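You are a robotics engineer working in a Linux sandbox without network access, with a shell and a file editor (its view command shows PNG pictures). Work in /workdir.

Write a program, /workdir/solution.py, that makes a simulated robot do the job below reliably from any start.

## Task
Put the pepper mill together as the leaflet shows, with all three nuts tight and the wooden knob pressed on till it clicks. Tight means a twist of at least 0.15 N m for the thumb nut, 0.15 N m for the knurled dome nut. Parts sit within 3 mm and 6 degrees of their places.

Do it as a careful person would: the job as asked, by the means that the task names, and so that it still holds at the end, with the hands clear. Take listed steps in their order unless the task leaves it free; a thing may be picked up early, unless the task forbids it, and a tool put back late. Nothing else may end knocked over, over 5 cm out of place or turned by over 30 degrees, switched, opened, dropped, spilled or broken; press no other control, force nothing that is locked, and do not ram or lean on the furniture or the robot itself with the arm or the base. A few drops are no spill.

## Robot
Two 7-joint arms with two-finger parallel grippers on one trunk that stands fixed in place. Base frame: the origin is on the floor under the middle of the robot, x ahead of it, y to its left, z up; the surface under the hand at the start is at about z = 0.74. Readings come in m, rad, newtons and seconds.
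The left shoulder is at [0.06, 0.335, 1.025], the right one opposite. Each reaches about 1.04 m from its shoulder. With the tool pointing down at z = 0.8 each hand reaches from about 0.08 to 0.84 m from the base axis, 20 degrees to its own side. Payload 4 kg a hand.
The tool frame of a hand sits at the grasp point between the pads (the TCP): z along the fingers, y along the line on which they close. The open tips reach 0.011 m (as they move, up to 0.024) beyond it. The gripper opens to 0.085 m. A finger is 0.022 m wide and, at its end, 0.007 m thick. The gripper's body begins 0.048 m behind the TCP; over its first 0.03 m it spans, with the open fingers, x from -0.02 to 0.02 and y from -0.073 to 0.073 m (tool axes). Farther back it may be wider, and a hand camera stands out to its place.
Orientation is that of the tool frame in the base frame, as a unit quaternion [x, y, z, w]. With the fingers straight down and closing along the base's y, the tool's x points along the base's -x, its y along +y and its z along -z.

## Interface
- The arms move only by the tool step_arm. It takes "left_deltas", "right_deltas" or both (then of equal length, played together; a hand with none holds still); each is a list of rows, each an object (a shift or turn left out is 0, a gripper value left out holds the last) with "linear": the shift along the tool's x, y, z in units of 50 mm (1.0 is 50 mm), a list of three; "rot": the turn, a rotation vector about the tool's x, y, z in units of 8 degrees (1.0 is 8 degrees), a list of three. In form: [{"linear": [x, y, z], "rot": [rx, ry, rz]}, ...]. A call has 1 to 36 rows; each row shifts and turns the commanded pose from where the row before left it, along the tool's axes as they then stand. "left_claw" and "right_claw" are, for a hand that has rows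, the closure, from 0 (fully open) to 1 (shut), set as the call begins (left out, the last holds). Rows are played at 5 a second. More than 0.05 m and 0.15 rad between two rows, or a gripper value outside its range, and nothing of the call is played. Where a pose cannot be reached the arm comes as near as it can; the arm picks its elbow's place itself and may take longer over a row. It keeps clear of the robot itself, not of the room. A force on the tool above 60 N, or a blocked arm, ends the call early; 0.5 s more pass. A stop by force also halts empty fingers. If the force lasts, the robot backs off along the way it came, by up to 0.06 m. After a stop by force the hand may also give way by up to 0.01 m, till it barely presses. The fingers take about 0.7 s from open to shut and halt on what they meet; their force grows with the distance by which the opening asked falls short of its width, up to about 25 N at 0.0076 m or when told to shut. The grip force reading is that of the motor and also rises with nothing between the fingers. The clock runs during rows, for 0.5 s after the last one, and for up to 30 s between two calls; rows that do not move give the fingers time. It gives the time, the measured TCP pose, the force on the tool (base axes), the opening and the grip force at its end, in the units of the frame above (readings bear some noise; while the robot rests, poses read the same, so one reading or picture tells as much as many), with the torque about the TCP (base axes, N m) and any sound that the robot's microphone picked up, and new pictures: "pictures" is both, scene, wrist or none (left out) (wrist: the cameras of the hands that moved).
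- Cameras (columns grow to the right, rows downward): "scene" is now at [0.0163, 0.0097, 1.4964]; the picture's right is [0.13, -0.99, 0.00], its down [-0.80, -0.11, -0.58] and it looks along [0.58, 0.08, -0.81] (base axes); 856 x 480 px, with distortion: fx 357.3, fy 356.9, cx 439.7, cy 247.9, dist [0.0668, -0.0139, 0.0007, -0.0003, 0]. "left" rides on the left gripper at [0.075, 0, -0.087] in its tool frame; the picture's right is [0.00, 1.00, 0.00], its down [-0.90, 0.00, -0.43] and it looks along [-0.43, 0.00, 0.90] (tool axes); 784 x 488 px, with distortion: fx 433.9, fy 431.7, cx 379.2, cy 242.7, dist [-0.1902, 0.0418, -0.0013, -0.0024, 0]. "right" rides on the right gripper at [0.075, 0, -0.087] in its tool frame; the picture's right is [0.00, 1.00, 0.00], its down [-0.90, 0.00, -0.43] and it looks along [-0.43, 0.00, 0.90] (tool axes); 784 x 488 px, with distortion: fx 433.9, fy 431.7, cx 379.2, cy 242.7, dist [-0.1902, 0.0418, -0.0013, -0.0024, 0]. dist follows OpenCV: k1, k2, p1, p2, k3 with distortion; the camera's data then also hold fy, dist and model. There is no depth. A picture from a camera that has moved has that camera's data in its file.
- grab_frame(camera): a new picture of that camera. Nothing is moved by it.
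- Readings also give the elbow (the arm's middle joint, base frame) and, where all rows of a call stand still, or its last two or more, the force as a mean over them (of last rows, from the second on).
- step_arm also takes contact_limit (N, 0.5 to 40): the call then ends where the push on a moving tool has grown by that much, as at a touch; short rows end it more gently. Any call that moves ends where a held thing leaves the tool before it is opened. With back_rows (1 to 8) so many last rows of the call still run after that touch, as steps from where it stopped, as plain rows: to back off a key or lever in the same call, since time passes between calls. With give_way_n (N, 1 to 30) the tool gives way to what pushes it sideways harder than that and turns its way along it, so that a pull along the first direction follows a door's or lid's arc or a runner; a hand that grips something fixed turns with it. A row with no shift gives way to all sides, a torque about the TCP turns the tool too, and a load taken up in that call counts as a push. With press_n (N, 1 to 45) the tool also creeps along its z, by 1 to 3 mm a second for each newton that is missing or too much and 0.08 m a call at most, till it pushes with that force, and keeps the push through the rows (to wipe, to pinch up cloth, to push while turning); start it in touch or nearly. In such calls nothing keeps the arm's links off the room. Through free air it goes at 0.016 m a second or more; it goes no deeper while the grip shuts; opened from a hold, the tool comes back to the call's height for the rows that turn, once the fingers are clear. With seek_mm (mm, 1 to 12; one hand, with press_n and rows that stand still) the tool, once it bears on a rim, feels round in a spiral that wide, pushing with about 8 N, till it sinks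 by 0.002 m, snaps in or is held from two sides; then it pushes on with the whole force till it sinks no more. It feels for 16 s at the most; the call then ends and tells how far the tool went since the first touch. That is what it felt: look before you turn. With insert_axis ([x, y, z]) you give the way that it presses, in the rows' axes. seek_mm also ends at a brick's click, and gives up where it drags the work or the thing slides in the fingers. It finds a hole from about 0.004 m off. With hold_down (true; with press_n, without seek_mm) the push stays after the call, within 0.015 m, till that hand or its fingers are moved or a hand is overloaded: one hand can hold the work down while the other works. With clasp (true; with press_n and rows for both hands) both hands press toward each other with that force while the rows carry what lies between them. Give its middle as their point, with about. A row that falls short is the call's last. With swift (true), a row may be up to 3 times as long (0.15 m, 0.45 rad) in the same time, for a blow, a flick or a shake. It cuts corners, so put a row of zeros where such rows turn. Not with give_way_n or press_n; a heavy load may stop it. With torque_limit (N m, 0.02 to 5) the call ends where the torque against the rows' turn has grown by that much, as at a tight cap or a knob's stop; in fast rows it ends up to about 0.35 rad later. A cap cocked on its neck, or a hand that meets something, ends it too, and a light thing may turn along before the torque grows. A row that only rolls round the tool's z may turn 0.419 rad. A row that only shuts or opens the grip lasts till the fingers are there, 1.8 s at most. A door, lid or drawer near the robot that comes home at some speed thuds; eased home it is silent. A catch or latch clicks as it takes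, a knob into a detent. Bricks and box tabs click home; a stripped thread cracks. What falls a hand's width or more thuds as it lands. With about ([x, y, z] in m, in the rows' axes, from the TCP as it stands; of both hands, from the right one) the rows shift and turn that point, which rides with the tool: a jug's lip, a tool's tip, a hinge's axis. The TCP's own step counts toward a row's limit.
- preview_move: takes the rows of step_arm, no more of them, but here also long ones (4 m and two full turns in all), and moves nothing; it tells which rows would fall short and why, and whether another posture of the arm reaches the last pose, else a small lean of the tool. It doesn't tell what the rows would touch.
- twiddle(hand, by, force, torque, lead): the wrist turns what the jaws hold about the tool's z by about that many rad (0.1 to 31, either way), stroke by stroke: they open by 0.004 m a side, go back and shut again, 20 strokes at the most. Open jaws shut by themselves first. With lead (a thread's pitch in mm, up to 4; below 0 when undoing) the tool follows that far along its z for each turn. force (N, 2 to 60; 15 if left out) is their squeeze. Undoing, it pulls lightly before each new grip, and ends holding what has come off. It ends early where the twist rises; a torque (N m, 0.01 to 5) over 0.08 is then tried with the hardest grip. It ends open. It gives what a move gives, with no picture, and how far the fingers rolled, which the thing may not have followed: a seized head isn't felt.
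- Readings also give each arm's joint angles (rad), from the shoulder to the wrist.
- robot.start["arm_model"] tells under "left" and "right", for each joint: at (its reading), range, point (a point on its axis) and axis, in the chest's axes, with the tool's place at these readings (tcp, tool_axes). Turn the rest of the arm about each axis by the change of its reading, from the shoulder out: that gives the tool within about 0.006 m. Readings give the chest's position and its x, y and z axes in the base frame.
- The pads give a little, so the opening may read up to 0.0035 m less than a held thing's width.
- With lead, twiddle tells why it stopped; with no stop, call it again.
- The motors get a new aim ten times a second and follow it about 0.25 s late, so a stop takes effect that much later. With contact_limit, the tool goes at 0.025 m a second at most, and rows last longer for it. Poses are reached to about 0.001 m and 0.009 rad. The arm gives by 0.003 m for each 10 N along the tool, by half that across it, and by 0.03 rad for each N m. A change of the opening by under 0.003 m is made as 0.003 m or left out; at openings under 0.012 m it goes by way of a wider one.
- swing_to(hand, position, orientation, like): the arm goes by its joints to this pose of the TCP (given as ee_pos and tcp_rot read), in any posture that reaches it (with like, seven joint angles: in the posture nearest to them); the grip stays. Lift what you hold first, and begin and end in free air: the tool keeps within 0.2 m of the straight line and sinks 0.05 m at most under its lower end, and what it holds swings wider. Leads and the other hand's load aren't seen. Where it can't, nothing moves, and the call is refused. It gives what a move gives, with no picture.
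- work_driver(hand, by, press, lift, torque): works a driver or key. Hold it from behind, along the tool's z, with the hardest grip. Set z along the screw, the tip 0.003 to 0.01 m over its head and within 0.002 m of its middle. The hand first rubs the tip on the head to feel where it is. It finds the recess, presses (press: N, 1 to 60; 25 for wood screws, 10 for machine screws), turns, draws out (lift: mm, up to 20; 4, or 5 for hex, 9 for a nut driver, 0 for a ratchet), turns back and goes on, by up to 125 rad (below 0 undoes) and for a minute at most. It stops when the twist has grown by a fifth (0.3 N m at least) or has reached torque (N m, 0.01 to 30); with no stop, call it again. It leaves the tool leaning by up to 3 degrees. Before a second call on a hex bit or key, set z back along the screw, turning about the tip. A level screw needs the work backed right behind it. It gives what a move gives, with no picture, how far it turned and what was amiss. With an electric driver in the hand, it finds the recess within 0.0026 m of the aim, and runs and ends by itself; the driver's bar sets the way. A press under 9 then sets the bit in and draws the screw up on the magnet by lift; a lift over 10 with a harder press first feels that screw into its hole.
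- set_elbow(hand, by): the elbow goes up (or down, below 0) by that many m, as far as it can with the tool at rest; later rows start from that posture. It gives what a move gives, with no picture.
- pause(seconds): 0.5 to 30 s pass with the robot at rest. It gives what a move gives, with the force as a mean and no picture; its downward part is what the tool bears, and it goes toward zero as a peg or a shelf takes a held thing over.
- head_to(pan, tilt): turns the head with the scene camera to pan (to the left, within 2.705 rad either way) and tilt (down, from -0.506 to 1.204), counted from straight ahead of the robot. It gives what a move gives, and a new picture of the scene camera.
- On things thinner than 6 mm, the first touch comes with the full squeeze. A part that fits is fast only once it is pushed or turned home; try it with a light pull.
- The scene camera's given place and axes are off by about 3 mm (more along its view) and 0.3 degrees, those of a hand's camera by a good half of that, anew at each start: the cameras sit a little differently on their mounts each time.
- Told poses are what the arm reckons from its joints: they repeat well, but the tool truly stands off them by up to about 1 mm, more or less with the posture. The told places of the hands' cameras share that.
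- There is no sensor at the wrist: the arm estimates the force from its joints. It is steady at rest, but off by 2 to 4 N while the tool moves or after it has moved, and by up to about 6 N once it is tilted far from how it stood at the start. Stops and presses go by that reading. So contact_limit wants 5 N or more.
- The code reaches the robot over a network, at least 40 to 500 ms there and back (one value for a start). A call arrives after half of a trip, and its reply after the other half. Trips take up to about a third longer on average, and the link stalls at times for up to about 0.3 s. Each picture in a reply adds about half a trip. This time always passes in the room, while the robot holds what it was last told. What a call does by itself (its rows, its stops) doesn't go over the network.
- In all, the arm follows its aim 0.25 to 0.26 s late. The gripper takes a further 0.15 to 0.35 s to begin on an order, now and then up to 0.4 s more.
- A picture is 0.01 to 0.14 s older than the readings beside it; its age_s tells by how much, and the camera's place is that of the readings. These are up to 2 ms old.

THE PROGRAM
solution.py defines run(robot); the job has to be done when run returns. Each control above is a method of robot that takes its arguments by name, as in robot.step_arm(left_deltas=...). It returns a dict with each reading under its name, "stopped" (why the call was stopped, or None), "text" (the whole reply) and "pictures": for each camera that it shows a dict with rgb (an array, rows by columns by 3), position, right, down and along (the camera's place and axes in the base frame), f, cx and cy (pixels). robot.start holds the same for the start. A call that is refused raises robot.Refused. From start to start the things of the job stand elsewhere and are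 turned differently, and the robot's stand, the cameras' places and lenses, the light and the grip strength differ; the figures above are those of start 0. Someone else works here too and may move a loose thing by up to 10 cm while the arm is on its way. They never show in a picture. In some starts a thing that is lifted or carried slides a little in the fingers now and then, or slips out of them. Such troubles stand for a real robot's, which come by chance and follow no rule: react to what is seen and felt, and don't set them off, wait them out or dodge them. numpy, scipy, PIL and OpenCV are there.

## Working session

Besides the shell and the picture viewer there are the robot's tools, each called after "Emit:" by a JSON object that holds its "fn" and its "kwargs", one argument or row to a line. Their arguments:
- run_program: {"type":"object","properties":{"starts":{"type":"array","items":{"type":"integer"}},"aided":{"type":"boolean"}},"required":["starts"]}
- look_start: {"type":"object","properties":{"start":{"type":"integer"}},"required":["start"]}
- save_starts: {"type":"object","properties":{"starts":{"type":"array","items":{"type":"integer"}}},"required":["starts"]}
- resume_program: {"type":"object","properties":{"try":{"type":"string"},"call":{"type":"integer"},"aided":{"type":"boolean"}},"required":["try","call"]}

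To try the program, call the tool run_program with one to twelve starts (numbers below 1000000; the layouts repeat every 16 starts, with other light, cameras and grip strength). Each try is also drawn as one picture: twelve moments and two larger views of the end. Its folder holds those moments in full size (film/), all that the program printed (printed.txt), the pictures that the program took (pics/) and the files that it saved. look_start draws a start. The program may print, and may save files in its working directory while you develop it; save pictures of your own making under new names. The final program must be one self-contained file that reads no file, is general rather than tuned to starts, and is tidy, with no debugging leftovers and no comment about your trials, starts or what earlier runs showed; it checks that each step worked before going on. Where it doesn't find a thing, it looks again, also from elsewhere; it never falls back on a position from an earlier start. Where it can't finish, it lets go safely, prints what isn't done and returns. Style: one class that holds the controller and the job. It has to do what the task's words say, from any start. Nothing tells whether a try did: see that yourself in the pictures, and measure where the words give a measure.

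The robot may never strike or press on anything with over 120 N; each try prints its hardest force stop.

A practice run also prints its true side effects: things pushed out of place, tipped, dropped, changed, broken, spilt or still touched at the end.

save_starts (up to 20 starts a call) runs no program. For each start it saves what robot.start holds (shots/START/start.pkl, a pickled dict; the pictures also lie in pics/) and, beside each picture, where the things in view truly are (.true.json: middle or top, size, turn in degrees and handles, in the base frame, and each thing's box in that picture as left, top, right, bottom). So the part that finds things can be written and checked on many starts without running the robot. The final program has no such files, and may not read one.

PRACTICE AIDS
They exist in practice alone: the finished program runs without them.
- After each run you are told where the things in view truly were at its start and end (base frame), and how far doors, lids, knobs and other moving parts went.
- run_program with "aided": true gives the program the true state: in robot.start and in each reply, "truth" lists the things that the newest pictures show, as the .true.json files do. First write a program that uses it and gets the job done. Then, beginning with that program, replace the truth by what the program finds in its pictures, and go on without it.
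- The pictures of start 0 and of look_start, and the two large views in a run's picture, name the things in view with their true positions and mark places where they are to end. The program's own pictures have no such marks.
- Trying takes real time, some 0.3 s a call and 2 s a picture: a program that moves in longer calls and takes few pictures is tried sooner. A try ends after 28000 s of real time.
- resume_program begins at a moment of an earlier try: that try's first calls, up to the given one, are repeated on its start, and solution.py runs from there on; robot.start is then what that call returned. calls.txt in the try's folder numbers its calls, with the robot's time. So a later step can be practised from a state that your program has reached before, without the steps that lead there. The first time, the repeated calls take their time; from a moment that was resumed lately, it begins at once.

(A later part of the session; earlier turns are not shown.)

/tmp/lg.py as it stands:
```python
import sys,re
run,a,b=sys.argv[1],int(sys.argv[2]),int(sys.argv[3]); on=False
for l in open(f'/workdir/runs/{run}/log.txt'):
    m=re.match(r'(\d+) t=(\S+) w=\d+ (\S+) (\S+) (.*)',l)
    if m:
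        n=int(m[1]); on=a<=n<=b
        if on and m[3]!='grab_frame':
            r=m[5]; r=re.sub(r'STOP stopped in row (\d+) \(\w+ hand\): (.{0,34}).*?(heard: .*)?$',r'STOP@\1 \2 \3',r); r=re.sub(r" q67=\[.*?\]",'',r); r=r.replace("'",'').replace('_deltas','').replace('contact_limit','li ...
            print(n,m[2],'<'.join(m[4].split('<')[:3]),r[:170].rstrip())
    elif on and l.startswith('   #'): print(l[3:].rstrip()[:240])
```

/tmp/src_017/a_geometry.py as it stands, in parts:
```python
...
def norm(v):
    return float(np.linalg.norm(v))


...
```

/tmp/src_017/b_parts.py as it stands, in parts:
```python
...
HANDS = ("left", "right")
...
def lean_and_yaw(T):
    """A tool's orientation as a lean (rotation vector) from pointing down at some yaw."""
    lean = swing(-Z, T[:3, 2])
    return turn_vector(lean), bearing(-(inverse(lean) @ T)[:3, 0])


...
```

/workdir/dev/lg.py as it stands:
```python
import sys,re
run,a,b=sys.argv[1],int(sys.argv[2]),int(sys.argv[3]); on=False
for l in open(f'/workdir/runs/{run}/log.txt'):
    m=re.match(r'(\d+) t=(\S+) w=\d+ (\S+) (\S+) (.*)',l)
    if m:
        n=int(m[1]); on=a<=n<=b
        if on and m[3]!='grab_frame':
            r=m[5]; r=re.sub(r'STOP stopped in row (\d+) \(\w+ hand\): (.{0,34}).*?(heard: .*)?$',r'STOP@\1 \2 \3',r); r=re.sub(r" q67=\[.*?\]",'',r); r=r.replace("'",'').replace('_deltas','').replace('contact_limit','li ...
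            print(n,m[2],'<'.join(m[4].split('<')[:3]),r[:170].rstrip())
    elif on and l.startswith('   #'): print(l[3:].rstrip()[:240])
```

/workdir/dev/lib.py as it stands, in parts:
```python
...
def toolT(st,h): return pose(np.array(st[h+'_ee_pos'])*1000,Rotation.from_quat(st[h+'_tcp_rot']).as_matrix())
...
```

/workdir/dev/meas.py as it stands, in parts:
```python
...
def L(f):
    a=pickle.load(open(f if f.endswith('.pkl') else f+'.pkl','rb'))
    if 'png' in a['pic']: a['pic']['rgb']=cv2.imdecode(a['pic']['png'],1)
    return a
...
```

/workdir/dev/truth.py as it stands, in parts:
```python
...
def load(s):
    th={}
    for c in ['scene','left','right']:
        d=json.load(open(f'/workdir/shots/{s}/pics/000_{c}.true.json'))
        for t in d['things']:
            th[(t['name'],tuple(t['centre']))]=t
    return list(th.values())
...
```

```bash
cd /workdir && cat dev/rec.py; head -5 runs/017_start43/calls.txt | cut -c1-400; cat > dev/jt.py <<'E'
from lib import *
import sys
run=sys.argv[1]; a,b=int(sys.argv[2]),int(sys.argv[3])
last={}
for f in sorted(glob.glob(f'/workdir/runs/{run}/v[0-9]*.pkl')):
    n=int(f[-8:-5])
    if a<=n<=b and f[-5]!='s':
        st=L(f)['st']
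        o=[]
        for h in HANDS:
            q=np.degrees(st[h+'_joint angles']).round(0)
            if h not in last or abs(last[h]-q).max()>3:
                T=toolT(st,h); l,y=lean_and_yaw(T)
                o.append(f"{h[0]} q{q} e{(np.array(st[h+'_elbow'])*1000).round()} p{T[:3,3].round()} lean{norm(l):.0f} y{y:.0f}")
            last[h]=q
        if o: print(n,' | '.join(o))
E
dev/py jt.py 017_start43 0 120
```

```text
import pickle as _pickle, time as _time, sys as _sys
class _Recorder:
    def __init__(s, robot):
        s._r = robot; s.start = robot.start; s.Refused = robot.Refused; s.n = 0; s.st = dict(robot.start); s.t0 = _time.time()
        s.log = open('log.txt', 'w'); s._save(robot.start, 'start')
    def _save(s, o, who):
        for c, p in (o.get('pictures') or {}).items():
            q = {k: v for k, v in p.items() if k != 'rgb'}; q['png'] = cv2.imencode('.png', p['rgb'], [16, 3])[1]
            _pickle.dump({'pic': q, 'truth': o.get('truth'), 'who': who, 'st': {k: v for k, v in s.st.items() if k not in ('pictures', 'text', 'truth')}}, open(f'v{s.n:03d}{c[0]}.pkl', 'wb'))
    def __getattr__(s, name):
        def call(**k):
            f = _sys._getframe(1); who = []
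            while f and len(who) < 7 and f.f_code.co_name != 'run': who.append(f.f_code.co_name); f = f.f_back
            who = '<'.join(w for w in who if w not in ('play', 'go', 'look', '<lambda>', '<listcomp>', '<genexpr>'))
            s.n += 1
            try: o = getattr(s._r, name)(**k)
            except Exception as e:
                print(s.n, name, who, 'REFUSED', e, file=s.log, flush=True); raise
            s.st.update(o); s._save(o, who)
            args = {a: (len(b) if a.endswith('deltas') else round(b, 3) if isinstance(b, float) else b) for a, b in k.items()}
            hs = [h for h in ('left', 'right') if h + '_deltas' in k or k.get('hand') == h]
            known = ('ee_pos', 'tcp_rot', 'force', 'moment', 'finger_gap', 'joint angles', 'elbow', 'chest position', 'chest axes', 'head pan, tilt', 'time')
            extra = [l for l in o.get('text', '').split('\n') if not l.split(':')[0].endswith(known) and 'allow a turn' not in l] if name != 'grab_frame' else []
            print(s.n, f"t={s.st['time']} w={_time.time() - s.t0:.0f}", name, who, args, *[f"{h[0]}:{np.round(np.array(s.st[h + '_ee_pos']) * 1000, 1).tolist()} F{s.st[h + '_force']} g{s.st[h + '_finger_gap'] * 1000:.1f}/{s.st[h + '_gripper_force']} q67={s.st[h + '_joint angles'][5:]}" for h in hs], 'STOP ' + str(o['stopped']) if o.get('stopped') else '', *extra, file=s.log, flush=True)
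            return o
        return call
1 3.2 s step_arm
2 3.5 s grab_frame
3 4.0 s grab_frame
4 7.1 s step_arm
5 7.3 s grab_frame
0 l q[ 26.  20. -25.  83.   8.  79. 129.] e[ 187.  275. 1422.] p[ 375.   30. 1053.] lean0 y-0 | r q[113. -35.  74.  91.  34.  98. 144.] e[ 160. -545. 1373.] p[ 409. -358. 1110.] lean0 y-0
2 l q[  3.  21. -21.  93.  -1.  80. 146.] e[ 207.  328. 1419.] p[ 385.  182. 1000.] lean15 y11 | r q[120. -38.  96. 101.  24.  84. 114.] e[ 198. -545. 1360.] p[ 388. -326. 1000.] lean16 y-36
5 l q[-25.  17.  -4.  97.  -6.  79. 152.] e[ 170.  386. 1427.] p[ 390.  413. 1000.] lean15 y50 | r q[167. -45. 102.  87.  30.  90. 114.] e[ 346. -383. 1329.] p[ 385.  -94. 1000.] lean16 y-0
8 l q[-13.  34.  -6.  70.  -1.  83. 143.] e[ 287.  386. 1375.] p[563. 389. 996.] lean7 y45 | r q[175. -56. 104.  60.  47.  99. 115.] e[ 405. -345. 1266.] p[550. -85. 996.] lean7 y-11
11 l q[  9.  36. -13.  66.   3.  84. 140.] e[ 304.  298. 1366.] p[552. 167. 996.] lean7 y19 | r q[144. -52. 102.  74.  43.  94. 110.] e[ 333. -510. 1290.] p[ 558. -305.  996.] lean8 y-36
14 l q[ 16.  47.  -9.  49.  11.  80. 134.] e[ 357.  253. 1313.] p[678. 140. 977.] lean7 y23 | r q[163. -57. 111.  55.  58.  92. 112.] e[ 399. -421. 1257.] p[ 689. -270.  976.] lean6 y-35
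17 l q[  5.  45.  -4.  53.   7.  78. 135.] e[ 354.  312. 1325.] p[691. 280. 976.] lean6 y36 | r q[175. -65.  94.  49.  74. 101. 111.] e[ 439. -348. 1207.] p[ 678. -139.  976.] lean6 y-24
22 l q[ 34.  38. -14. 100.  16.  43. 123.] e[ 276.  190. 1358.] p[410.   8. 824.] lean3 y-0 | r q[ 84.  -9. 108. 104.   9.  73. -88.] e[  67. -394. 1441.] p[ 350. -499. 1040.] lean0 y70
24 l q[51. 40. 13. 94. -9. 50. 45.] e[ 234.  121. 1346.] p[420.   2. 824.] lean3 y100
26 l q[ 34.  39. -12.  96.  10.  45. 114.] e[ 284.  186. 1350.] p[419.   9. 819.] lean0 y15
29 l q[ 36.  45.  -9.  99.  11.  37. 114.] e[ 304.  162. 1323.] p[420.   8. 764.] lean0 y15
39 l q[ 36.  38.  62. 104. -41.  63. -58.] e[ 280.  183. 1352.] p[494. 347. 891.] lean2 y-80
41 l q[ 24.  36.  36.  93. -22.  61.  18.] e[ 290.  233. 1364.] p[533. 314. 891.] lean3 y180
43 l q[ 29.  37.  31. 102. -18.  55.  29.] e[ 288.  213. 1359.] p[467. 283. 838.] lean9 y161
46 l q[ 27.  43.  28. 104. -21.  48.  29.] e[ 322.  201. 1328.] p[469. 281. 781.] lean10 y162
51 l q[54. 45. 13. 87.  4. 56. 58.] e[ 238.   93. 1324.] p[444.  22. 820.] lean15 y76 | r q[ 125.  -27.  113.  129.  -14.   19. -112.] e[ 179. -477. 1401.] p[ 453. -178.  938.] lean36 y60
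64 l q[52. 51. 13. 80.  5. 58. 58.] e[ 266.   75. 1288.] p[477.  11. 788.] lean16 y76
78 l q[51. 50. 14. 72.  4. 65. 61.] e[ 271.   82. 1291.] p[511.   3. 829.] lean16 y76
```

```bash
cd /workdir && cat > /tmp/q0.py <<'E'
from lib import *
for d in sorted(glob.glob('/workdir/runs/01[67]_*')):
    st=L(d+'/v000l.pkl')['st']
    o=[]
    for h in HANDS:
        q=np.degrees(st[h+'_joint angles']).round(0)
        T=toolT(st,h); l,y=lean_and_yaw(T)
        o.append(f"{h[0]} q{q} p{T[:3,3].round()} l{norm(l):.0f} y{y:.0f}")
    print(d[-11:],' | '.join(o))
for d in sorted(glob.glob('/workdir/shots/*'),key=lambda d:int(d.split('/')[-1])):
    st=pickle.load(open(d+'/start.pkl','rb'))
    o=[]
    for h in HANDS:
        q=np.degrees(st[h+'_joint angles']).round(0)
        T=toolT(st,h); l,y=lean_and_yaw(T)
        o.append(f"{h[0]} q{q} p{T[:3,3].round()} l{norm(l):.0f} y{y:.0f}")
    print(d[-8:],' | '.join(o))
E
dev/py /tmp/q0.py
```

```text
016_start32 l q[  3.  13. -25.  88.   6.  80. 152.] p[ 423.  179. 1073.] l0 y0 | r q[-11.  18. -48.  81.  13.  87. 143.] p[ 428. -166. 1102.] l0 y-0
016_start33 l q[ 13.  21. -25.  77.   9.  84. 142.] p[ 447.  109. 1080.] l0 y-0 | r q[  32.   22.   61.   83.  -19.   86. -152.] p[ 480. -393. 1079.] l0 y-0
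016_start34 l q[  7.  34. -32.  71.  18.  79. 142.] p[ 532.  111. 1009.] l0 y0 | r q[  37.   24.   71.   78.  -22.   93. -149.] p[ 479. -390. 1113.] l0 y0
016_start35 l q[ -6.  16. -37.  89.  10.  79. 147.] p[ 425.  176. 1061.] l0 y-0 | r q[-45.  32. -83.  86.  32.  90. 143.] p[ 453. -300. 1081.] l0 y-0
016_start36 l q[ -6.  14. -35.  88.   8.  80. 150.] p[ 422.  184. 1072.] l0 y0 | r q[-35.  34. -78.  83.  33.  89. 139.] p[ 477. -261. 1064.] l0 y-0
016_start37 l q[  6.  19. -30.  82.   9.  82. 144.] p[ 440.  134. 1070.] l0 y0 | r q[-35.  20. -74.  85.  19.  89. 141.] p[ 408. -213. 1110.] l0 y0
016_start40 l q[-12.  26. -44.  78.  18.  82. 149.] p[ 501.  211. 1055.] l0 y-0 | r q[-22.  18. -58.  87.  15.  83. 143.] p[ 419. -190. 1084.] l0 y-0
016_start41 l q[ 21.  23. -20.  66.   8.  92. 140.] p[ 454.   71. 1112.] l0 y-0 | r q[-39.  34. -80.  85.  33.  89. 140.] p[ 468. -277. 1067.] l0 y-0
016_start42 l q[-16.  23. -61.  81.  19.  87. 136.] p[ 431.  159. 1094.] l0 y0 | r q[-23.  32. -64.  79.  28.  86. 141.] p[ 496. -223. 1058.] l0 y0
016_start44 l q[-11.  31. -48.  82.  23.  77. 143.] p[ 509.  189. 1011.] l0 y-0 | r q[-49.  29. -84.  83.  29.  93. 148.] p[ 444. -314. 1105.] l0 y-0
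016_start46 l q[ -8.  15. -40.  87.   9.  82. 148.] p[ 422.  182. 1081.] l0 y-0 | r q[ -6.  31. -42.  79.  20.  78. 144.] p[ 515. -172. 1014.] l0 y0
016_start47 l q[ 13.  20. -24.  71.   8.  91. 144.] p[ 446.  113. 1118.] l0 y0 | r q[  33.   30.   59.   84.  -26.   80. -154.] p[ 526. -351. 1020.] l0 y-0
017_start38 l q[ 18.  23. -21.  79.   8.  79. 140.] p[ 452.   82. 1044.] l0 y-0 | r q[-39.  39. -69.  82.  37.  83. 150.] p[ 526. -342. 1014.] l0 y0
017_start39 l q[ 10.  20. -28.  77.   9.  85. 142.] p[ 446.  114. 1086.] l0 y0 | r q[-29.  29. -65.  82.  27.  85. 144.] p[ 484. -247. 1062.] l0 y-0
017_start43 l q[ 26.  20. -25.  83.   8.  79. 129.] p[ 375.   30. 1053.] l0 y-0 | r q[113. -35.  74.  91.  34.  98. 144.] p[ 409. -358. 1110.] l0 y-0
017_start45 l q[ 21.  24. -20.  69.   8.  89. 140.] p[ 455.   69. 1094.] l0 y0 | r q[  42.   26.   66.   94.  -24.   76. -152.] p[ 479. -351. 1014.] l0 y-0
017_start49 l q[ 23.  23. -16.  74.   6.  85. 142.] p[ 453.   75. 1075.] l0 y-0 | r q[  38.   31.   81.   90.  -31.   85. -136.] p[ 470. -415. 1042.] l0 y0
017_start50 l q[ 17.  22. -22.  76.   8.  83. 141.] p[ 451.   89. 1069.] l0 y0 | r q[-45.  29. -81.  83.  29.  92. 147.] p[ 452. -302. 1098.] l0 y-0
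017_start52 l q[  5.  31. -30.  76.  15.  77. 146.] p[ 524.  143. 1008.] l0 y0 | r q[-16.  15. -49.  85.  12.  85. 147.] p[ 419. -188. 1094.] l0 y-0
017_start56 l q[  9.  19. -28.  75.   9.  87. 143.] p[ 444.  121. 1101.] l0 y0 | r q[-33.  40. -70.  81.  37.  84. 144.] p[ 527. -290. 1014.] l0 y-0
017_start57 l q[  9.  30. -48.  63.  22.  96. 129.] p[ 456.   60. 1118.] l0 y0 | r q[  31.   30.   64.   84.  -27.   83. -146.] p[ 511. -397. 1033.] l0 y-0
017_start58 l q[-22.  30. -47.  84.  22.  76. 153.] p[ 517.  273. 1010.] l0 y0 | r q[-25.  32. -62.  87.  29.  78. 141.] p[ 492. -232. 1012.] l0 y-0
017_start62 l q[-21.  29. -55.  85.  24.  78. 145.] p[ 494.  227. 1022.] l0 y-0 | r q[-25.  32. -63.  85.  29.  80. 141.] p[ 492. -232. 1024.] l0 y0
017_start63 l q[ -9.  19. -47.  84.  14.  83. 142.] p[ 432.  160. 1080.] l0 y0 | r q[ -51.    5.   -1.   96.    0.   78. -130.] p[ 282. -597. 1072.] l0 y-0
/shots/0 l q[  2.  18. -35.  78.  10.  87. 144.] p[ 437.  142. 1103.] l0 y-0 | r q[  5.  18. -32.  76.   9.  88. 144.] p[ 439. -136. 1106.] l0 y0
/shots/1 l q[ 18.  22. -22.  70.   8.  89. 142.] p[ 451.   91. 1105.] l0 y0 | r q[-51.  29. -85.  84.  29.  93. 148.] p[ 439. -320. 1108.] l0 y0
/shots/2 l q[  3.  33. -35.  73.  18.  80. 143.] p[ 527.  131. 1017.] l0 y-0 | r q[-38.  36. -79.  90.  36.  84. 137.] p[ 471. -271. 1028.] l0 y0
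/shots/3 l q[  8.  19. -30.  73.  10.  91. 143.] p[ 443.  123. 1117.] l0 y-0 | r q[-45.  40. -87.  94.  40.  85. 134.] p[ 455. -297. 1022.] l0 y-0
/shots/4 l q[  6.  17. -28.  80.   8.  85. 146.] p[ 438.  142. 1092.] l0 y-0 | r q[-29.  30. -67.  80.  27.  87. 144.] p[ 485. -246. 1072.] l0 y-0
/shots/5 l q[ -3.  18. -39.  83.  11.  84. 144.] p[ 432.  156. 1083.] l0 y-0 | r q[-38.  33. -74.  90.  32.  82. 141.] p[ 470. -274. 1032.] l0 y-0
/shots/6 l q[ 23.  27. -20.  79.   9.  75. 138.] p[ 456.   52. 1013.] l0 y-0 | r q[-43.  33. -83.  86.  33.  89. 141.] p[ 460. -288. 1069.] l0 y0
/shots/7 l q[  1.  32. -38.  73.  19.  82. 143.] p[ 525.  142. 1030.] l0 y-0 | r q[-48.  32. -86.  86.  32.  91. 144.] p[ 447. -310. 1084.] l0 y-0
/shots/8 l q[ -0.  32. -39.  72.  19.  83. 143.] p[ 523.  147. 1037.] l0 y-0 | r q[-31.  33. -69.  88.  31.  80. 140.] p[ 482. -250. 1018.] l0 y0
/shots/9 l q[ -0.  23. -42.  85.  16.  78. 137.] p[ 443.  122. 1037.] l0 y-0 | r q[  42.   30.   67.   91.  -28.   78. -151.] p[ 498. -336. 1010.] l0 y0
shots/10 l q[  3.  16. -30.  83.   8.  83. 147.] p[ 433.  155. 1084.] l0 y0 | r q[ -9.  19. -45.  88.  13.  79. 143.] p[ 430. -166. 1057.] l0 y-0
shots/11 l q[ 21.  24. -20.  72.   8.  85. 140.] p[ 455.   69. 1075.] l0 y0 | r q[  25.   22.   51.   93.  -18.   73. -151.] p[ 477. -407. 1010.] l0 y0
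shots/12 l q[ 14.  22. -25.  78.   9.  82. 141.] p[ 449.  100. 1066.] l0 y0 | r q[-25.  17. -62.  83.  15.  89. 144.] p[ 414. -200. 1114.] l0 y-0
shots/13 l q[  0.  32. -38.  74.  19.  80. 143.] p[ 525.  144. 1023.] l0 y0 | r q[-33.  30. -67.  89.  28.  80. 144.] p[ 476. -263. 1030.] l0 y0
shots/14 l q[-25.  22. -47.  91.  17.  74. 156.] p[ 471.  271. 1021.] l0 y-0 | r q[ -1.  21. -41.  83.  14.  81. 139.] p[ 441. -131. 1062.] l0 y-0
shots/15 l q[  6.  21. -33.  82.  12.  80. 140.] p[ 445.  117. 1054.] l0 y0 | r q[-25.  28. -58.  84.  24.  81. 147.] p[ 486. -244. 1044.] l0 y0
```

```bash
cd /workdir && sed -n 1,70p src/b_parts.py; dev/py jt.py 017_start49 0 125 | cut -c1-220 | tail -22
```

```text
# ---------------------------------------------------------------- the gripper

def tip_reach(gap):
    """How far the finger tips stand beyond the TCP at this opening."""
    return np.sqrt(57.15 ** 2 - (gap / 2 - 4.9) ** 2) - 32.0


def link(a, b, half_width, half_thickness):
    """A bar between two (y, z) points of the tool frame."""
    span = np.subtract(b, a)
    bar = block(-half_width, half_width, -half_thickness, norm(span) + half_thickness,
                -half_thickness, half_thickness, 5.0)
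    return posed(bar, shift(0, *a) @ turn(X * bearing(span)))


@lru_cache(maxsize=None)
def gripper_at(gap):
    half, tip = gap / 2, tip_reach(gap)
    finger = joined(block(-11, 11, half, half + 7.6, tip - 38, tip),
                    block(-11, 11, half + 7.6, half + 14, tip - 38, tip - 5.5, 4.0),
                    block(-15, 15, half, half + 18, tip - 57, tip - 35, 5.0),
                    block(-14, 14, half + 18, half + 33, tip - 57, tip - 42, 5.0),
                    link((half + 8, tip - 61), (13, -82), 19.5, 7.5),
                    link((half + 26, tip - 50), (62, -68 - gap / 5), 13.5, 7.5))
    return joined(finger, posed(finger, turn(Z * 180)),
                  block(-15, 15, -42, 42, -100, -48, 6.0), block(-39, 39, -39, 39, -330, -100, 12.0),
                  block(-56, -30, -18, 18, -121, -81, 7.0), block(60, 98, -20, 20, -118, -92, 7.0),
                  block(35, 86, -49, 49, -169, -142, 9.0), block(82, 98, -20, 20, -92, -90, 7.0))


def gripper(gap):
    return gripper_at(round(float(gap) * 2) / 2)


def thinned(points, sizes):
    """One point of each voxel: the one that sticks out most, forward and sideways."""
    order = np.argsort(-points[:, 2] - np.hypot(*points.T[:2]))
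    voxels = np.floor(points / np.reshape(sizes, (-1, 1)))[order]
    return points[order[np.unique(voxels, axis=0, return_index=True)[1]]]


@lru_cache(maxsize=None)
def gripper_points(gap):
    """Points of the gripper, each with the headroom that it should keep: the tips need the least."""
    points = gripper(gap).skin[:, 0]
    behind = tip_reach(gap) - points[:, 2]
    points = np.r_[thinned(points[behind < 20], 4), thinned(points[behind >= 20], 9)]
    return np.c_[points, np.minimum(8, 0.6 + 0.2 * (tip_reach(gap) - points[:, 2]))]


def pad_edges(gap):
    """The lines of the finger pads that the hand's own camera sees sharply."""
    half, tip = gap / 2, tip_reach(gap)
    runs = [((11, half + 1.6, tip - 35), (11, half + 1.6, tip - 6), 1.5),
            ((11, half + 6.7, tip - 33), (11, half + 6.7, tip - 6), 1.5),
            ((11, half + 2.5, tip - 3.2), (11, half + 6, tip - 3.2), 0.45),
            ((-10.7, half, tip - 35), (-10.7, half, tip - 5), 1.5),
            ((-7, half, tip), (7, half, tip), 1.2)]
    return shape([line(np.multiply(a, (1, side, 1)), np.multiply(b, (1, side, 1)), unit(X - Z), unit(Z - X), pitch)
                  for a, b, pitch in runs for side in (1, -1)])


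# ---------------------------------------------------------------- the arms

HANDS = ("left", "right")
SIDE = {"left": 1, "right": -1}
OTHER = {"left": "right", "right": "left"}
CAMERA, SIGHT, SIGHT_ANGLE = np.array([75.0, 0, -87]), unit([-0.43, 0, 0.903]), 25.5
UPPER_ARM, FOREARM, WRIST_TO_TCP = 421.0, 314.4, 309.5

9 l q[ -9.  34.   1.  69.  -5.  83. 146.] e[ 292.  371. 1374.] p[564. 389. 995.] lean8 y44 | r q[ 23.  40.  -3.  58.  -3.  88. 144.] e[ 311. -231. 1348.] p[550. -85. 996.] lean8 y-11
12 l q[ 12.  36.  -6.  67.  -1.  84. 143.] e[ 299.  284. 1368.] p[552. 168. 996.] lean7 y19 | r q[  3.  32.   5.  72.  -6.  82. 147.] e[ 286. -325. 1379.] p[ 558. -306.  996.] lean8 y-35
15 l q[ 18.  47.  -2.  48.   6.  80. 136.] e[ 353.  240. 1312.] p[677. 141. 976.] lean6 y23 | r q[ 11.  44.   8.  54.  -2.  78. 140.] e[ 350. -279. 1325.] p[ 688. -271.  976.] lean6 y-35
18 l q[  1.  45.   2.  52.   3.  78. 138.] e[ 359.  330. 1321.] p[697. 351. 975.] lean6 y42 | r q[ 27.  51.   5.  40.   0.  84. 140.] e[ 355. -186. 1288.] p[672. -64. 975.] lean6 y-16
23 l q[  3.  22.  -0. 112.   3.  45. 134.] e[ 216.  326. 1416.] p[454. 314. 891.] lean3 y40 | r q[ 36.  10.  79. 104. -10.  74. -65.] e[ 130. -292. 1438.] p[ 349. -500. 1040.] lean0 y70
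25 l q[ 21.  31.  26.  99. -13.  56.  50.] e[ 265.  259. 1386.] p[505. 314. 891.] lean3 y140
27 l q[ 25.  33.  28. 107. -21.  45.  35.] e[ 272.  238. 1376.] p[488. 289. 842.] lean0 y160
30 l q[ 22.  39.  25. 110. -26.  36.  39.] e[ 307.  235. 1352.] p[488. 288. 789.] lean1 y160
35 l q[ 61.  48.  16.  78. -14.  56.  24.] e[ 217.   60. 1307.] p[ 406. -123.  822.] lean1 y114 | r q[  6.  48.  38.  90. -60.  94. -29.] e[ 374. -304. 1304.] p[ 524. -253.  905.] lean47 y100
38 l q[ 61.  50.  15.  80. -15.  52.  24.] e[ 223.   52. 1296.] p[ 404. -122.  794.] lean1 y114
62 l q[ 54.  49.  15.  73. -13.  59.  30.] e[ 253.   78. 1301.] p[468. -93. 832.] lean1 y113
68 l q[168. -29.  95. 117.  56.  54. 110.] e[ 258.  360. 1395.] p[369.  16. 977.] lean23 y-30 | r q[ 57.  37.  34. 108. -29.  44.  17.] e[ 206. -119. 1359.] p[419. -87. 820.] lean0 y-157
78 l q[173. -47. 126.  98.  47.  59.  75.] e[ 365.  352. 1315.] p[497. 117. 847.] lean3 y40 | r q[ 41.  17.  91. 104. -18.  77. -55.] e[ 167. -254. 1425.] p[ 348. -499. 1040.] lean0 y70
80 l q[175. -48. 131.  90.  40.  63. -15.] e[ 372.  340. 1308.] p[514. 117. 847.] lean2 y140
83 l q[116.  -5. 148. 104.   2.  72. -78.] e[  89.  350. 1444.] p[ 349.  501. 1039.] lean0 y-70 | r q[ 51.  48.  24.  77. -39.  52.  42.] e[ 264.  -90. 1304.] p[513. 111. 842.] lean17 y-126
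86 r q[ 51.  52.  21.  80. -43.  45.  46.] e[ 276.  -75. 1280.] p[505. 116. 786.] lean17 y-125
91 l q[165. -54. 131.  67.   2.  71. -90.] e[ 392.  403. 1273.] p[587.  67. 947.] lean37 y-110 | r q[ 58.  50.  59.  69. -42.  82. -71.] e[ 243.  -58. 1289.] p[553. -29. 931.] lean0 y113
94 r q[ 58.  56.  57.  72. -44.  75. -70.] e[ 251.  -35. 1256.] p[554. -28. 863.] lean2 y113
107 l q[ 175.  -56.  140.   50.   30.   82. -105.] e[ 405.  342. 1267.] p[684. 190. 922.] lean3 y-100 | r q[ 40.  16.  89. 104. -16.  76. -57.] e[ 160. -260. 1428.] p[ 350. -500. 1041.] lean0 y70
109 l q[175. -64. 109.  53.  61.  92.  76.] e[ 435.  348. 1215.] p[665. 136. 922.] lean2 y60
111 l q[ 175.  -60.  129.   53.   43.   82. -125.] e[ 423.  345. 1237.] p[679. 161. 889.] lean1 y-90
114 l q[ 174.  -64.  129.   57.   45.   75. -126.] e[ 435.  352. 1216.] p[680. 160. 836.] lean1 y-90
```

```bash
cd /workdir && python3 dev/lg.py 017_start38 19 100 | cut -c1-230; dev/py jt.py 017_start38 20 230 | cut -c1-200 | awk 'NR%3==0' | head -20
```

```text
19 59.9 travel<park<study {right: 36} r:[349.7, -501.1, 1040.3] F[0.1, -0.4, 1.4] g85.3/0.1
20 60.8 travel<park<study {right: 1} r:[349.9, -501.0, 1040.4] F[0.0, -0.4, 1.5] g85.3/0.0
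21 63.6 travel<study<inspect {left: 10, left_claw: 0.0} l:[497.7, 348.5, 888.3] F[1.1, 0.4, -1.4] g85.3/0.1
23 68.3 travel<study<inspect {left: 17, left_claw: 0.0} l:[545.2, 365.4, 888.4] F[-0.4, 0.7, -0.1] g85.3/0.0
# match drawer 0.37 [514.7 378.1 761.3] T6 y-172 | 0.29 [513.3 379.9 758.7] T2 y-171 | 0.06 [610.4 408.2 759.3] T8 y10 |
# plan drawer left 0.15 [532.4 424.6 781.6] lean 6 yaw -172 grip [-24.    3.2  41.2] goal [411.3 -51.9 791.4] lean 0 yaw -87
25 77.6 travel<bring<take {left: 9, left_claw: 0.755} l:[531.6, 429.6, 835.8] F[-0.3, -0.7, -0.5] g20.7/0.1
# sight drawer [-0.4  0.1 -0.9] 0.48 0.65 0.71
27 80.8 steer<take<fetch {left: 9, lim: 8} l:[530.5, 428.1, 794.9] F[-1.7, -0.2, 1.3] g20.7/0.1
28 82.2 steer<take<fetch {left: 3, lim: 8} l:[531.0, 425.7, 781.4] F[0.1, -0.7, 1.5] g20.7/0.1
# sight drawer [-0.6  0.  -0.2] 0.72 0.72
30 84.0 set_fingers<take<fetch {left: 1, left_claw: 1.0} l:[531.0, 425.7, 781.6] F[0.1, -0.7, 1.6] g6.8/29.5
# gripped drawer 6.80 [-24.5  -3.2  41.6] [-24.   -3.2  41.2]
31 85.8 take<fetch<assemble {left: 5} l:[531.2, 425.7, 821.3] F[0.6, -0.5, -1.5] g6.8/30.5
32 91.6 travel<bring<fit {left: 25} l:[410.4, -52.7, 822.2] F[0.5, -0.3, -0.4] g6.8/29.7
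# watch right [280 -30  62] 0.80 [0.5 0.5]
33 95.3 travel<watch<fit {right: 13, right_claw: 0.0} r:[449.4, -188.1, 914.2] F[-0.1, -3.0, 0.5] g85.3/0.0
# gauge drawer case 0.14 d[ 0.1  0.5 -0.4] 0.2 | HELD 0.48 [  -9.5 -174.6   29. ] lean[-0.4 16.1] y-0.6 d[1.2 2.5 5.7]
# TROUBLE drawer the case is no longer where it was
# CHECKPOINT trouble 35 cpu 118
36 101.7 notice_loss<recover<persist {seconds: 1}
37 108.6 travel<park<study {left: 30} l:[349.5, 499.1, 1039.6] F[-0.8, 0.8, -2.0] g6.8/29.7
38 112.6 travel<study<find_case {right: 16, right_claw: 0.0} r:[625.5, -137.7, 1026.1] F[-1.3, -1.8, 1.9] g85.3/0.0
40 119.0 travel<study<find_case {right: 26, right_claw: 0.0} r:[544.7, 2.5, 1026.7] F[-0.5, -1.6, 0.7] g85.3/0.1
# find case 0.62 [ 16.9 -67.8   1.9]
42 129.0 travel<park<bring {right: 32} r:[350.5, -500.1, 1040.5] F[-1.1, 1.1, 0.6] g85.3/0.0
43 137.0 travel<bring<fit {left: 36} l:[442.9, -211.0, 824.1] F[0.6, 1.8, 4.4] g7.1/29.4
# watch right [280   0  62] 0.68 [0.5 0.5]
44 140.4 travel<watch<fit {right: 12, right_claw: 0.0} r:[545.1, -306.7, 914.8] F[-0.4, -2.7, 0.6] g85.3/0.1
# gauge drawer case 0.68 d[-1.  -2.9 -0.3] -0.1 | HELD 0.61 [  -0.7 -173.9   35. ] lean[1.6 3.2] y-0.2 d[ 1.9 -0.2  6.2]
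47 146.9 steer<slide<slide_in {left: 5, lim: 7} l:[442.2, -208.9, 801.1] F[-0.1, 2.2, 8.0] g7.5/29.5
# gauge drawer case 0.63 d[-0.2 -0.1  0.2] 0.1 | HELD 0.28 [   7.2 -175.1   14.8] lean[-1.1 -1. ] y0.1 d[-7.1  0.3 -1.4]
50 151.0 steer<slide<slide_in {left: 3, lim: 7} l:[438.7, -205.0, 798.7] F[-2.2, 0.3, 6.5] g7.5/30.2
51 152.0 steer<slide<slide_in {left: 1, lim: 7} l:[438.6, -202.8, 797.6] F[-0.9, 0.4, 6.0] g7.1/29.7
52 153.7 steer<slide<slide_in {left: 5, lim: 7} l:[448.1, -198.4, 797.9] F[-5.3, -0.5, 6.1] g7.1/29.7
# gauge drawer case 0.65 d[0.5 2.6 0.1] 0.0 | HELD 0.34 [   5.3 -167.8   12.6] lean[-0.9 -4.5] y0.7 d[-3.1 -1.   1.1]
55 157.1 steer<slide<slide_in {left: 3, lim: 7} l:[442.6, -198.7, 798.4] F[-0.3, 1.4, 5.3] g6.8/30.0
56 158.1 steer<slide<slide_in {left: 1, lim: 7} l:[445.2, -198.9, 799.0] F[-1.6, 0.4, 3.6] g6.8/30.0
57 159.6 steer<slide<slide_in {left: 4, lim: 7} l:[453.2, -193.0, 800.1] F[-4.5, -0.3, 4.6] g6.8/29.7
# gauge drawer case 0.64 d[0.6 6.4 0.5] -0.8 | HELD 0.33 [   0.5 -166.5   11.8] lean[ 0.5 -1. ] y0.2 d[ 1.6 -0.9  0.4]
60 163.2 steer<slide<slide_in {left: 3, lim: 7} l:[450.9, -194.9, 798.4] F[-0.4, 0.9, 3.0] g6.8/29.6
61 164.1 steer<slide<slide_in {left: 1, lim: 7} l:[449.9, -195.5, 797.3] F[-0.1, 0.5, 4.4] g7.1/29.9
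62 165.7 steer<slide<slide_in {left: 4, lim: 7} l:[457.8, -190.0, 796.7] F[-2.7, -0.4, 4.7] g7.1/29.7
# gauge drawer case 0.66 d[0.4 5.3 0.5] -0.3 | HELD 0.32 [   1.  -166.8    9.7] lean[ 0.1 -3.9] y0.2 d[ 0.9 -0.8  0.4]
65 170.1 steer<slide<slide_in {left: 3, lim: 7} l:[454.8, -194.5, 800.4] F[0.3, 1.5, 1.1] g6.8/29.7
66 171.0 steer<slide<slide_in {left: 1, lim: 7} l:[455.5, -193.8, 801.2] F[-0.1, 1.0, -0.8] g6.8/30.3
67 172.6 steer<slide<slide_in {left: 4, lim: 7} l:[464.4, -189.1, 801.3] F[-2.4, -1.4, 0.2] g6.8/29.5
# gauge drawer case 0.64 d[0.6 5.3 1. ] 0.1 | HELD 0.40 [  -0.  -166.7   12.5] lean[-0.8 -2.8] y-0.2 d[ 0.8 -0.8  1. ]
70 176.6 steer<slide<slide_in {left: 4, lim: 7} l:[460.4, -193.6, 796.9] F[-0.4, 2.4, 3.8] g7.1/29.5
71 177.6 steer<slide<slide_in {left: 1, lim: 7} l:[460.2, -194.6, 797.3] F[-2.4, 1.9, 4.2] g7.1/29.3
72 179.3 steer<slide<slide_in {left: 5, lim: 7} l:[469.1, -189.3, 796.7] F[-3.8, -0.8, 3.9] g7.1/29.7
# gauge drawer case 0.66 d[0.6 3.9 1. ] -0.6 | HELD 0.39 [   1.5 -165.5    6.4] lean[ 1.4 -0.2] y0.3 d[ 0.1 -0.8  0.2]
75 183.5 steer<slide<slide_in {left: 3, lim: 7} l:[465.1, -189.3, 798.4] F[0.9, 1.0, 1.3] g6.8/29.9
76 184.4 steer<slide<slide_in {left: 1, lim: 7} l:[465.1, -189.2, 799.2] F[0.9, 1.4, 1.6] g6.8/29.7
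77 186.0 steer<slide<slide_in {left: 4, lim: 7} l:[474.6, -185.0, 799.1] F[-2.6, -0.4, 0.8] g6.8/30.0
# gauge drawer case 0.66 d[0.4 6.6 1.1] -0.2 | HELD 0.39 [   0.9 -167.     8.9] lean[-1.2  0.2] y-0.3 d[-0.2 -0.6 -0.1]
80 190.1 steer<slide<slide_in {left: 3, lim: 7} l:[467.2, -188.4, 801.4] F[1.0, 1.2, 1.3] g6.8/29.8
81 191.2 steer<slide<slide_in {left: 1, lim: 7} l:[469.5, -186.9, 800.4] F[-0.8, 0.6, 0.9] g6.8/29.7
82 192.7 steer<slide<slide_in {left: 4, lim: 7} l:[478.9, -181.6, 801.6] F[-2.8, -0.3, 0.9] g6.8/29.8
# gauge drawer case 0.66 d[0.2 6.2 1. ] 0.1 | HELD 0.37 [  -0.1 -166.6   11.8] lean[-0.5 -0.5] y-0.0 d[ 0.1 -0.6  0.2]
85 196.7 steer<slide<slide_in {left: 3, lim: 7} l:[473.8, -184.8, 797.5] F[-1.5, 1.2, 1.8] g6.8/29.2
86 197.6 steer<slide<slide_in {left: 1, lim: 7} l:[475.6, -184.6, 797.3] F[-1.9, 1.6, 4.8] g6.8/29.7
87 199.2 steer<slide<slide_in {left: 4, lim: 7} l:[483.6, -179.6, 798.0] F[-3.0, -0.8, 3.5] g6.8/29.7
# gauge drawer case 0.64 d[0.1 4.5 1.3] -0.3 | HELD 0.36 [   0.7 -164.5    7.2] lean[0.8 0.6] y0.1 d[-0.1  0.2 -0.1]
90 203.1 steer<slide<slide_in {left: 3, lim: 7} l:[478.5, -180.3, 802.2] F[0.0, 0.5, 0.1] g6.8/29.9
91 204.0 steer<slide<slide_in {left: 1, lim: 7} l:[479.6, -180.0, 802.3] F[0.5, 0.3, 0.7] g6.8/29.9
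92 205.4 steer<slide<slide_in {left: 3, lim: 7} l:[487.5, -176.2, 801.4] F[-1.2, 0.0, 0.3] g6.8/30.0
# gauge drawer case 0.64 d[-0.2  4.9  1.5] 0.1 | HELD 0.39 [   0.4 -165.9   11.5] lean[-0.  -0.1] y-0.1 d[ 0.1 -0.6 -0.7]
95 209.2 fit<assemble<persist {left: 2} l:[479.5, -181.1, 802.0] F[1.4, 0.8, -0.6] g6.8/29.9
# TROUBLE drawer the drawer did not go in
# CHECKPOINT trouble 95 cpu 146
96 210.9 notice_loss<recover<persist {seconds: 1}
97 214.1 travel<park<bring {right: 12} r:[350.4, -500.1, 1040.1] F[-0.7, -0.5, 1.9] g85.3/0.0
98 215.9 travel<bring<fit {left: 9} l:[478.6, -180.7, 872.8] F[-0.1, -0.4, 0.9] g6.8/29.8  left hand out of reach, approached as far as the arm can: row 3 (row 3: joint 4 at its end (1 is at the s
99 227.2 travel<bring<fit {left: 7} l:[477.2, -179.7, 829.9] F[-0.6, 1.1, 0.0] g6.8/30.2
# watch right [330 -20  72] 1.27 [0.8 0.8]
100 230.5 travel<watch<fit {right: 11, right_claw: 0.0} r:[512.9, -337.1, 906.7] F[-0.3, -1.9, 0.0] g85.3/0.0
26 l q[  1.  40.  27.  96. -28.  54.  30.] e[ 331.  329. 1347.] p[532. 430. 836.] lean6 y-172
39 l q[ 36.  11.  80. 104. -11.  74. -64.] e[ 137.  286. 1436.] p[ 349.  499. 1040.] lean0 y-70 | r q[ 14.  43. -10.  47.   4.  91. -81.] e[ 341. -267. 1332.] p[ 626. -138. 1026.] lean2 y120
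48 l q[  75.   68.   58.   57.  -56.   77. -151.] e[ 171.  -46. 1179.] p[ 442. -209.  801.] lean3 y-57
73 l q[  61.   78.   56.   23.  -51.  100. -163.] e[ 269.  -25. 1110.] p[ 469. -189.  797.] lean11 y-58
109 l q[  53.   82.   73.    2.  -70.  113. -172.] e[ 318.    1. 1075.] p[ 472. -171.  811.] lean16 y-59
170 l q[ 19.   6.  55. 104. 175. -73. 107.] e[ 106.  323. 1443.] p[ 349.  499. 1040.] lean0 y-70 | r q[  5.  34.  -6. 101.   1.  45. -91.] e[ 296. -314. 1373.] p[ 507. -244.  841.] lean3 y100
177 r q[  2.  55. -32.  85.  36.  66.   2.] e[ 401. -326. 1271.] p[ 521. -218.  776.] lean16 y-132
191 r q[ -3.  46. -36.  92.  32.  52. -25.] e[ 360. -353. 1319.] p[ 535. -174.  820.] lean0 y-161
207 l q[  35.   62.   87.   90.  120.  -89. -126.] e[ 373.  126. 1219.] p[546. 378. 891.] lean2 y-180
223 l q[  26.   78.  115.   91.  103. -118. -175.] e[ 436.  160. 1107.] p[531. 410. 919.] lean4 y-115
```

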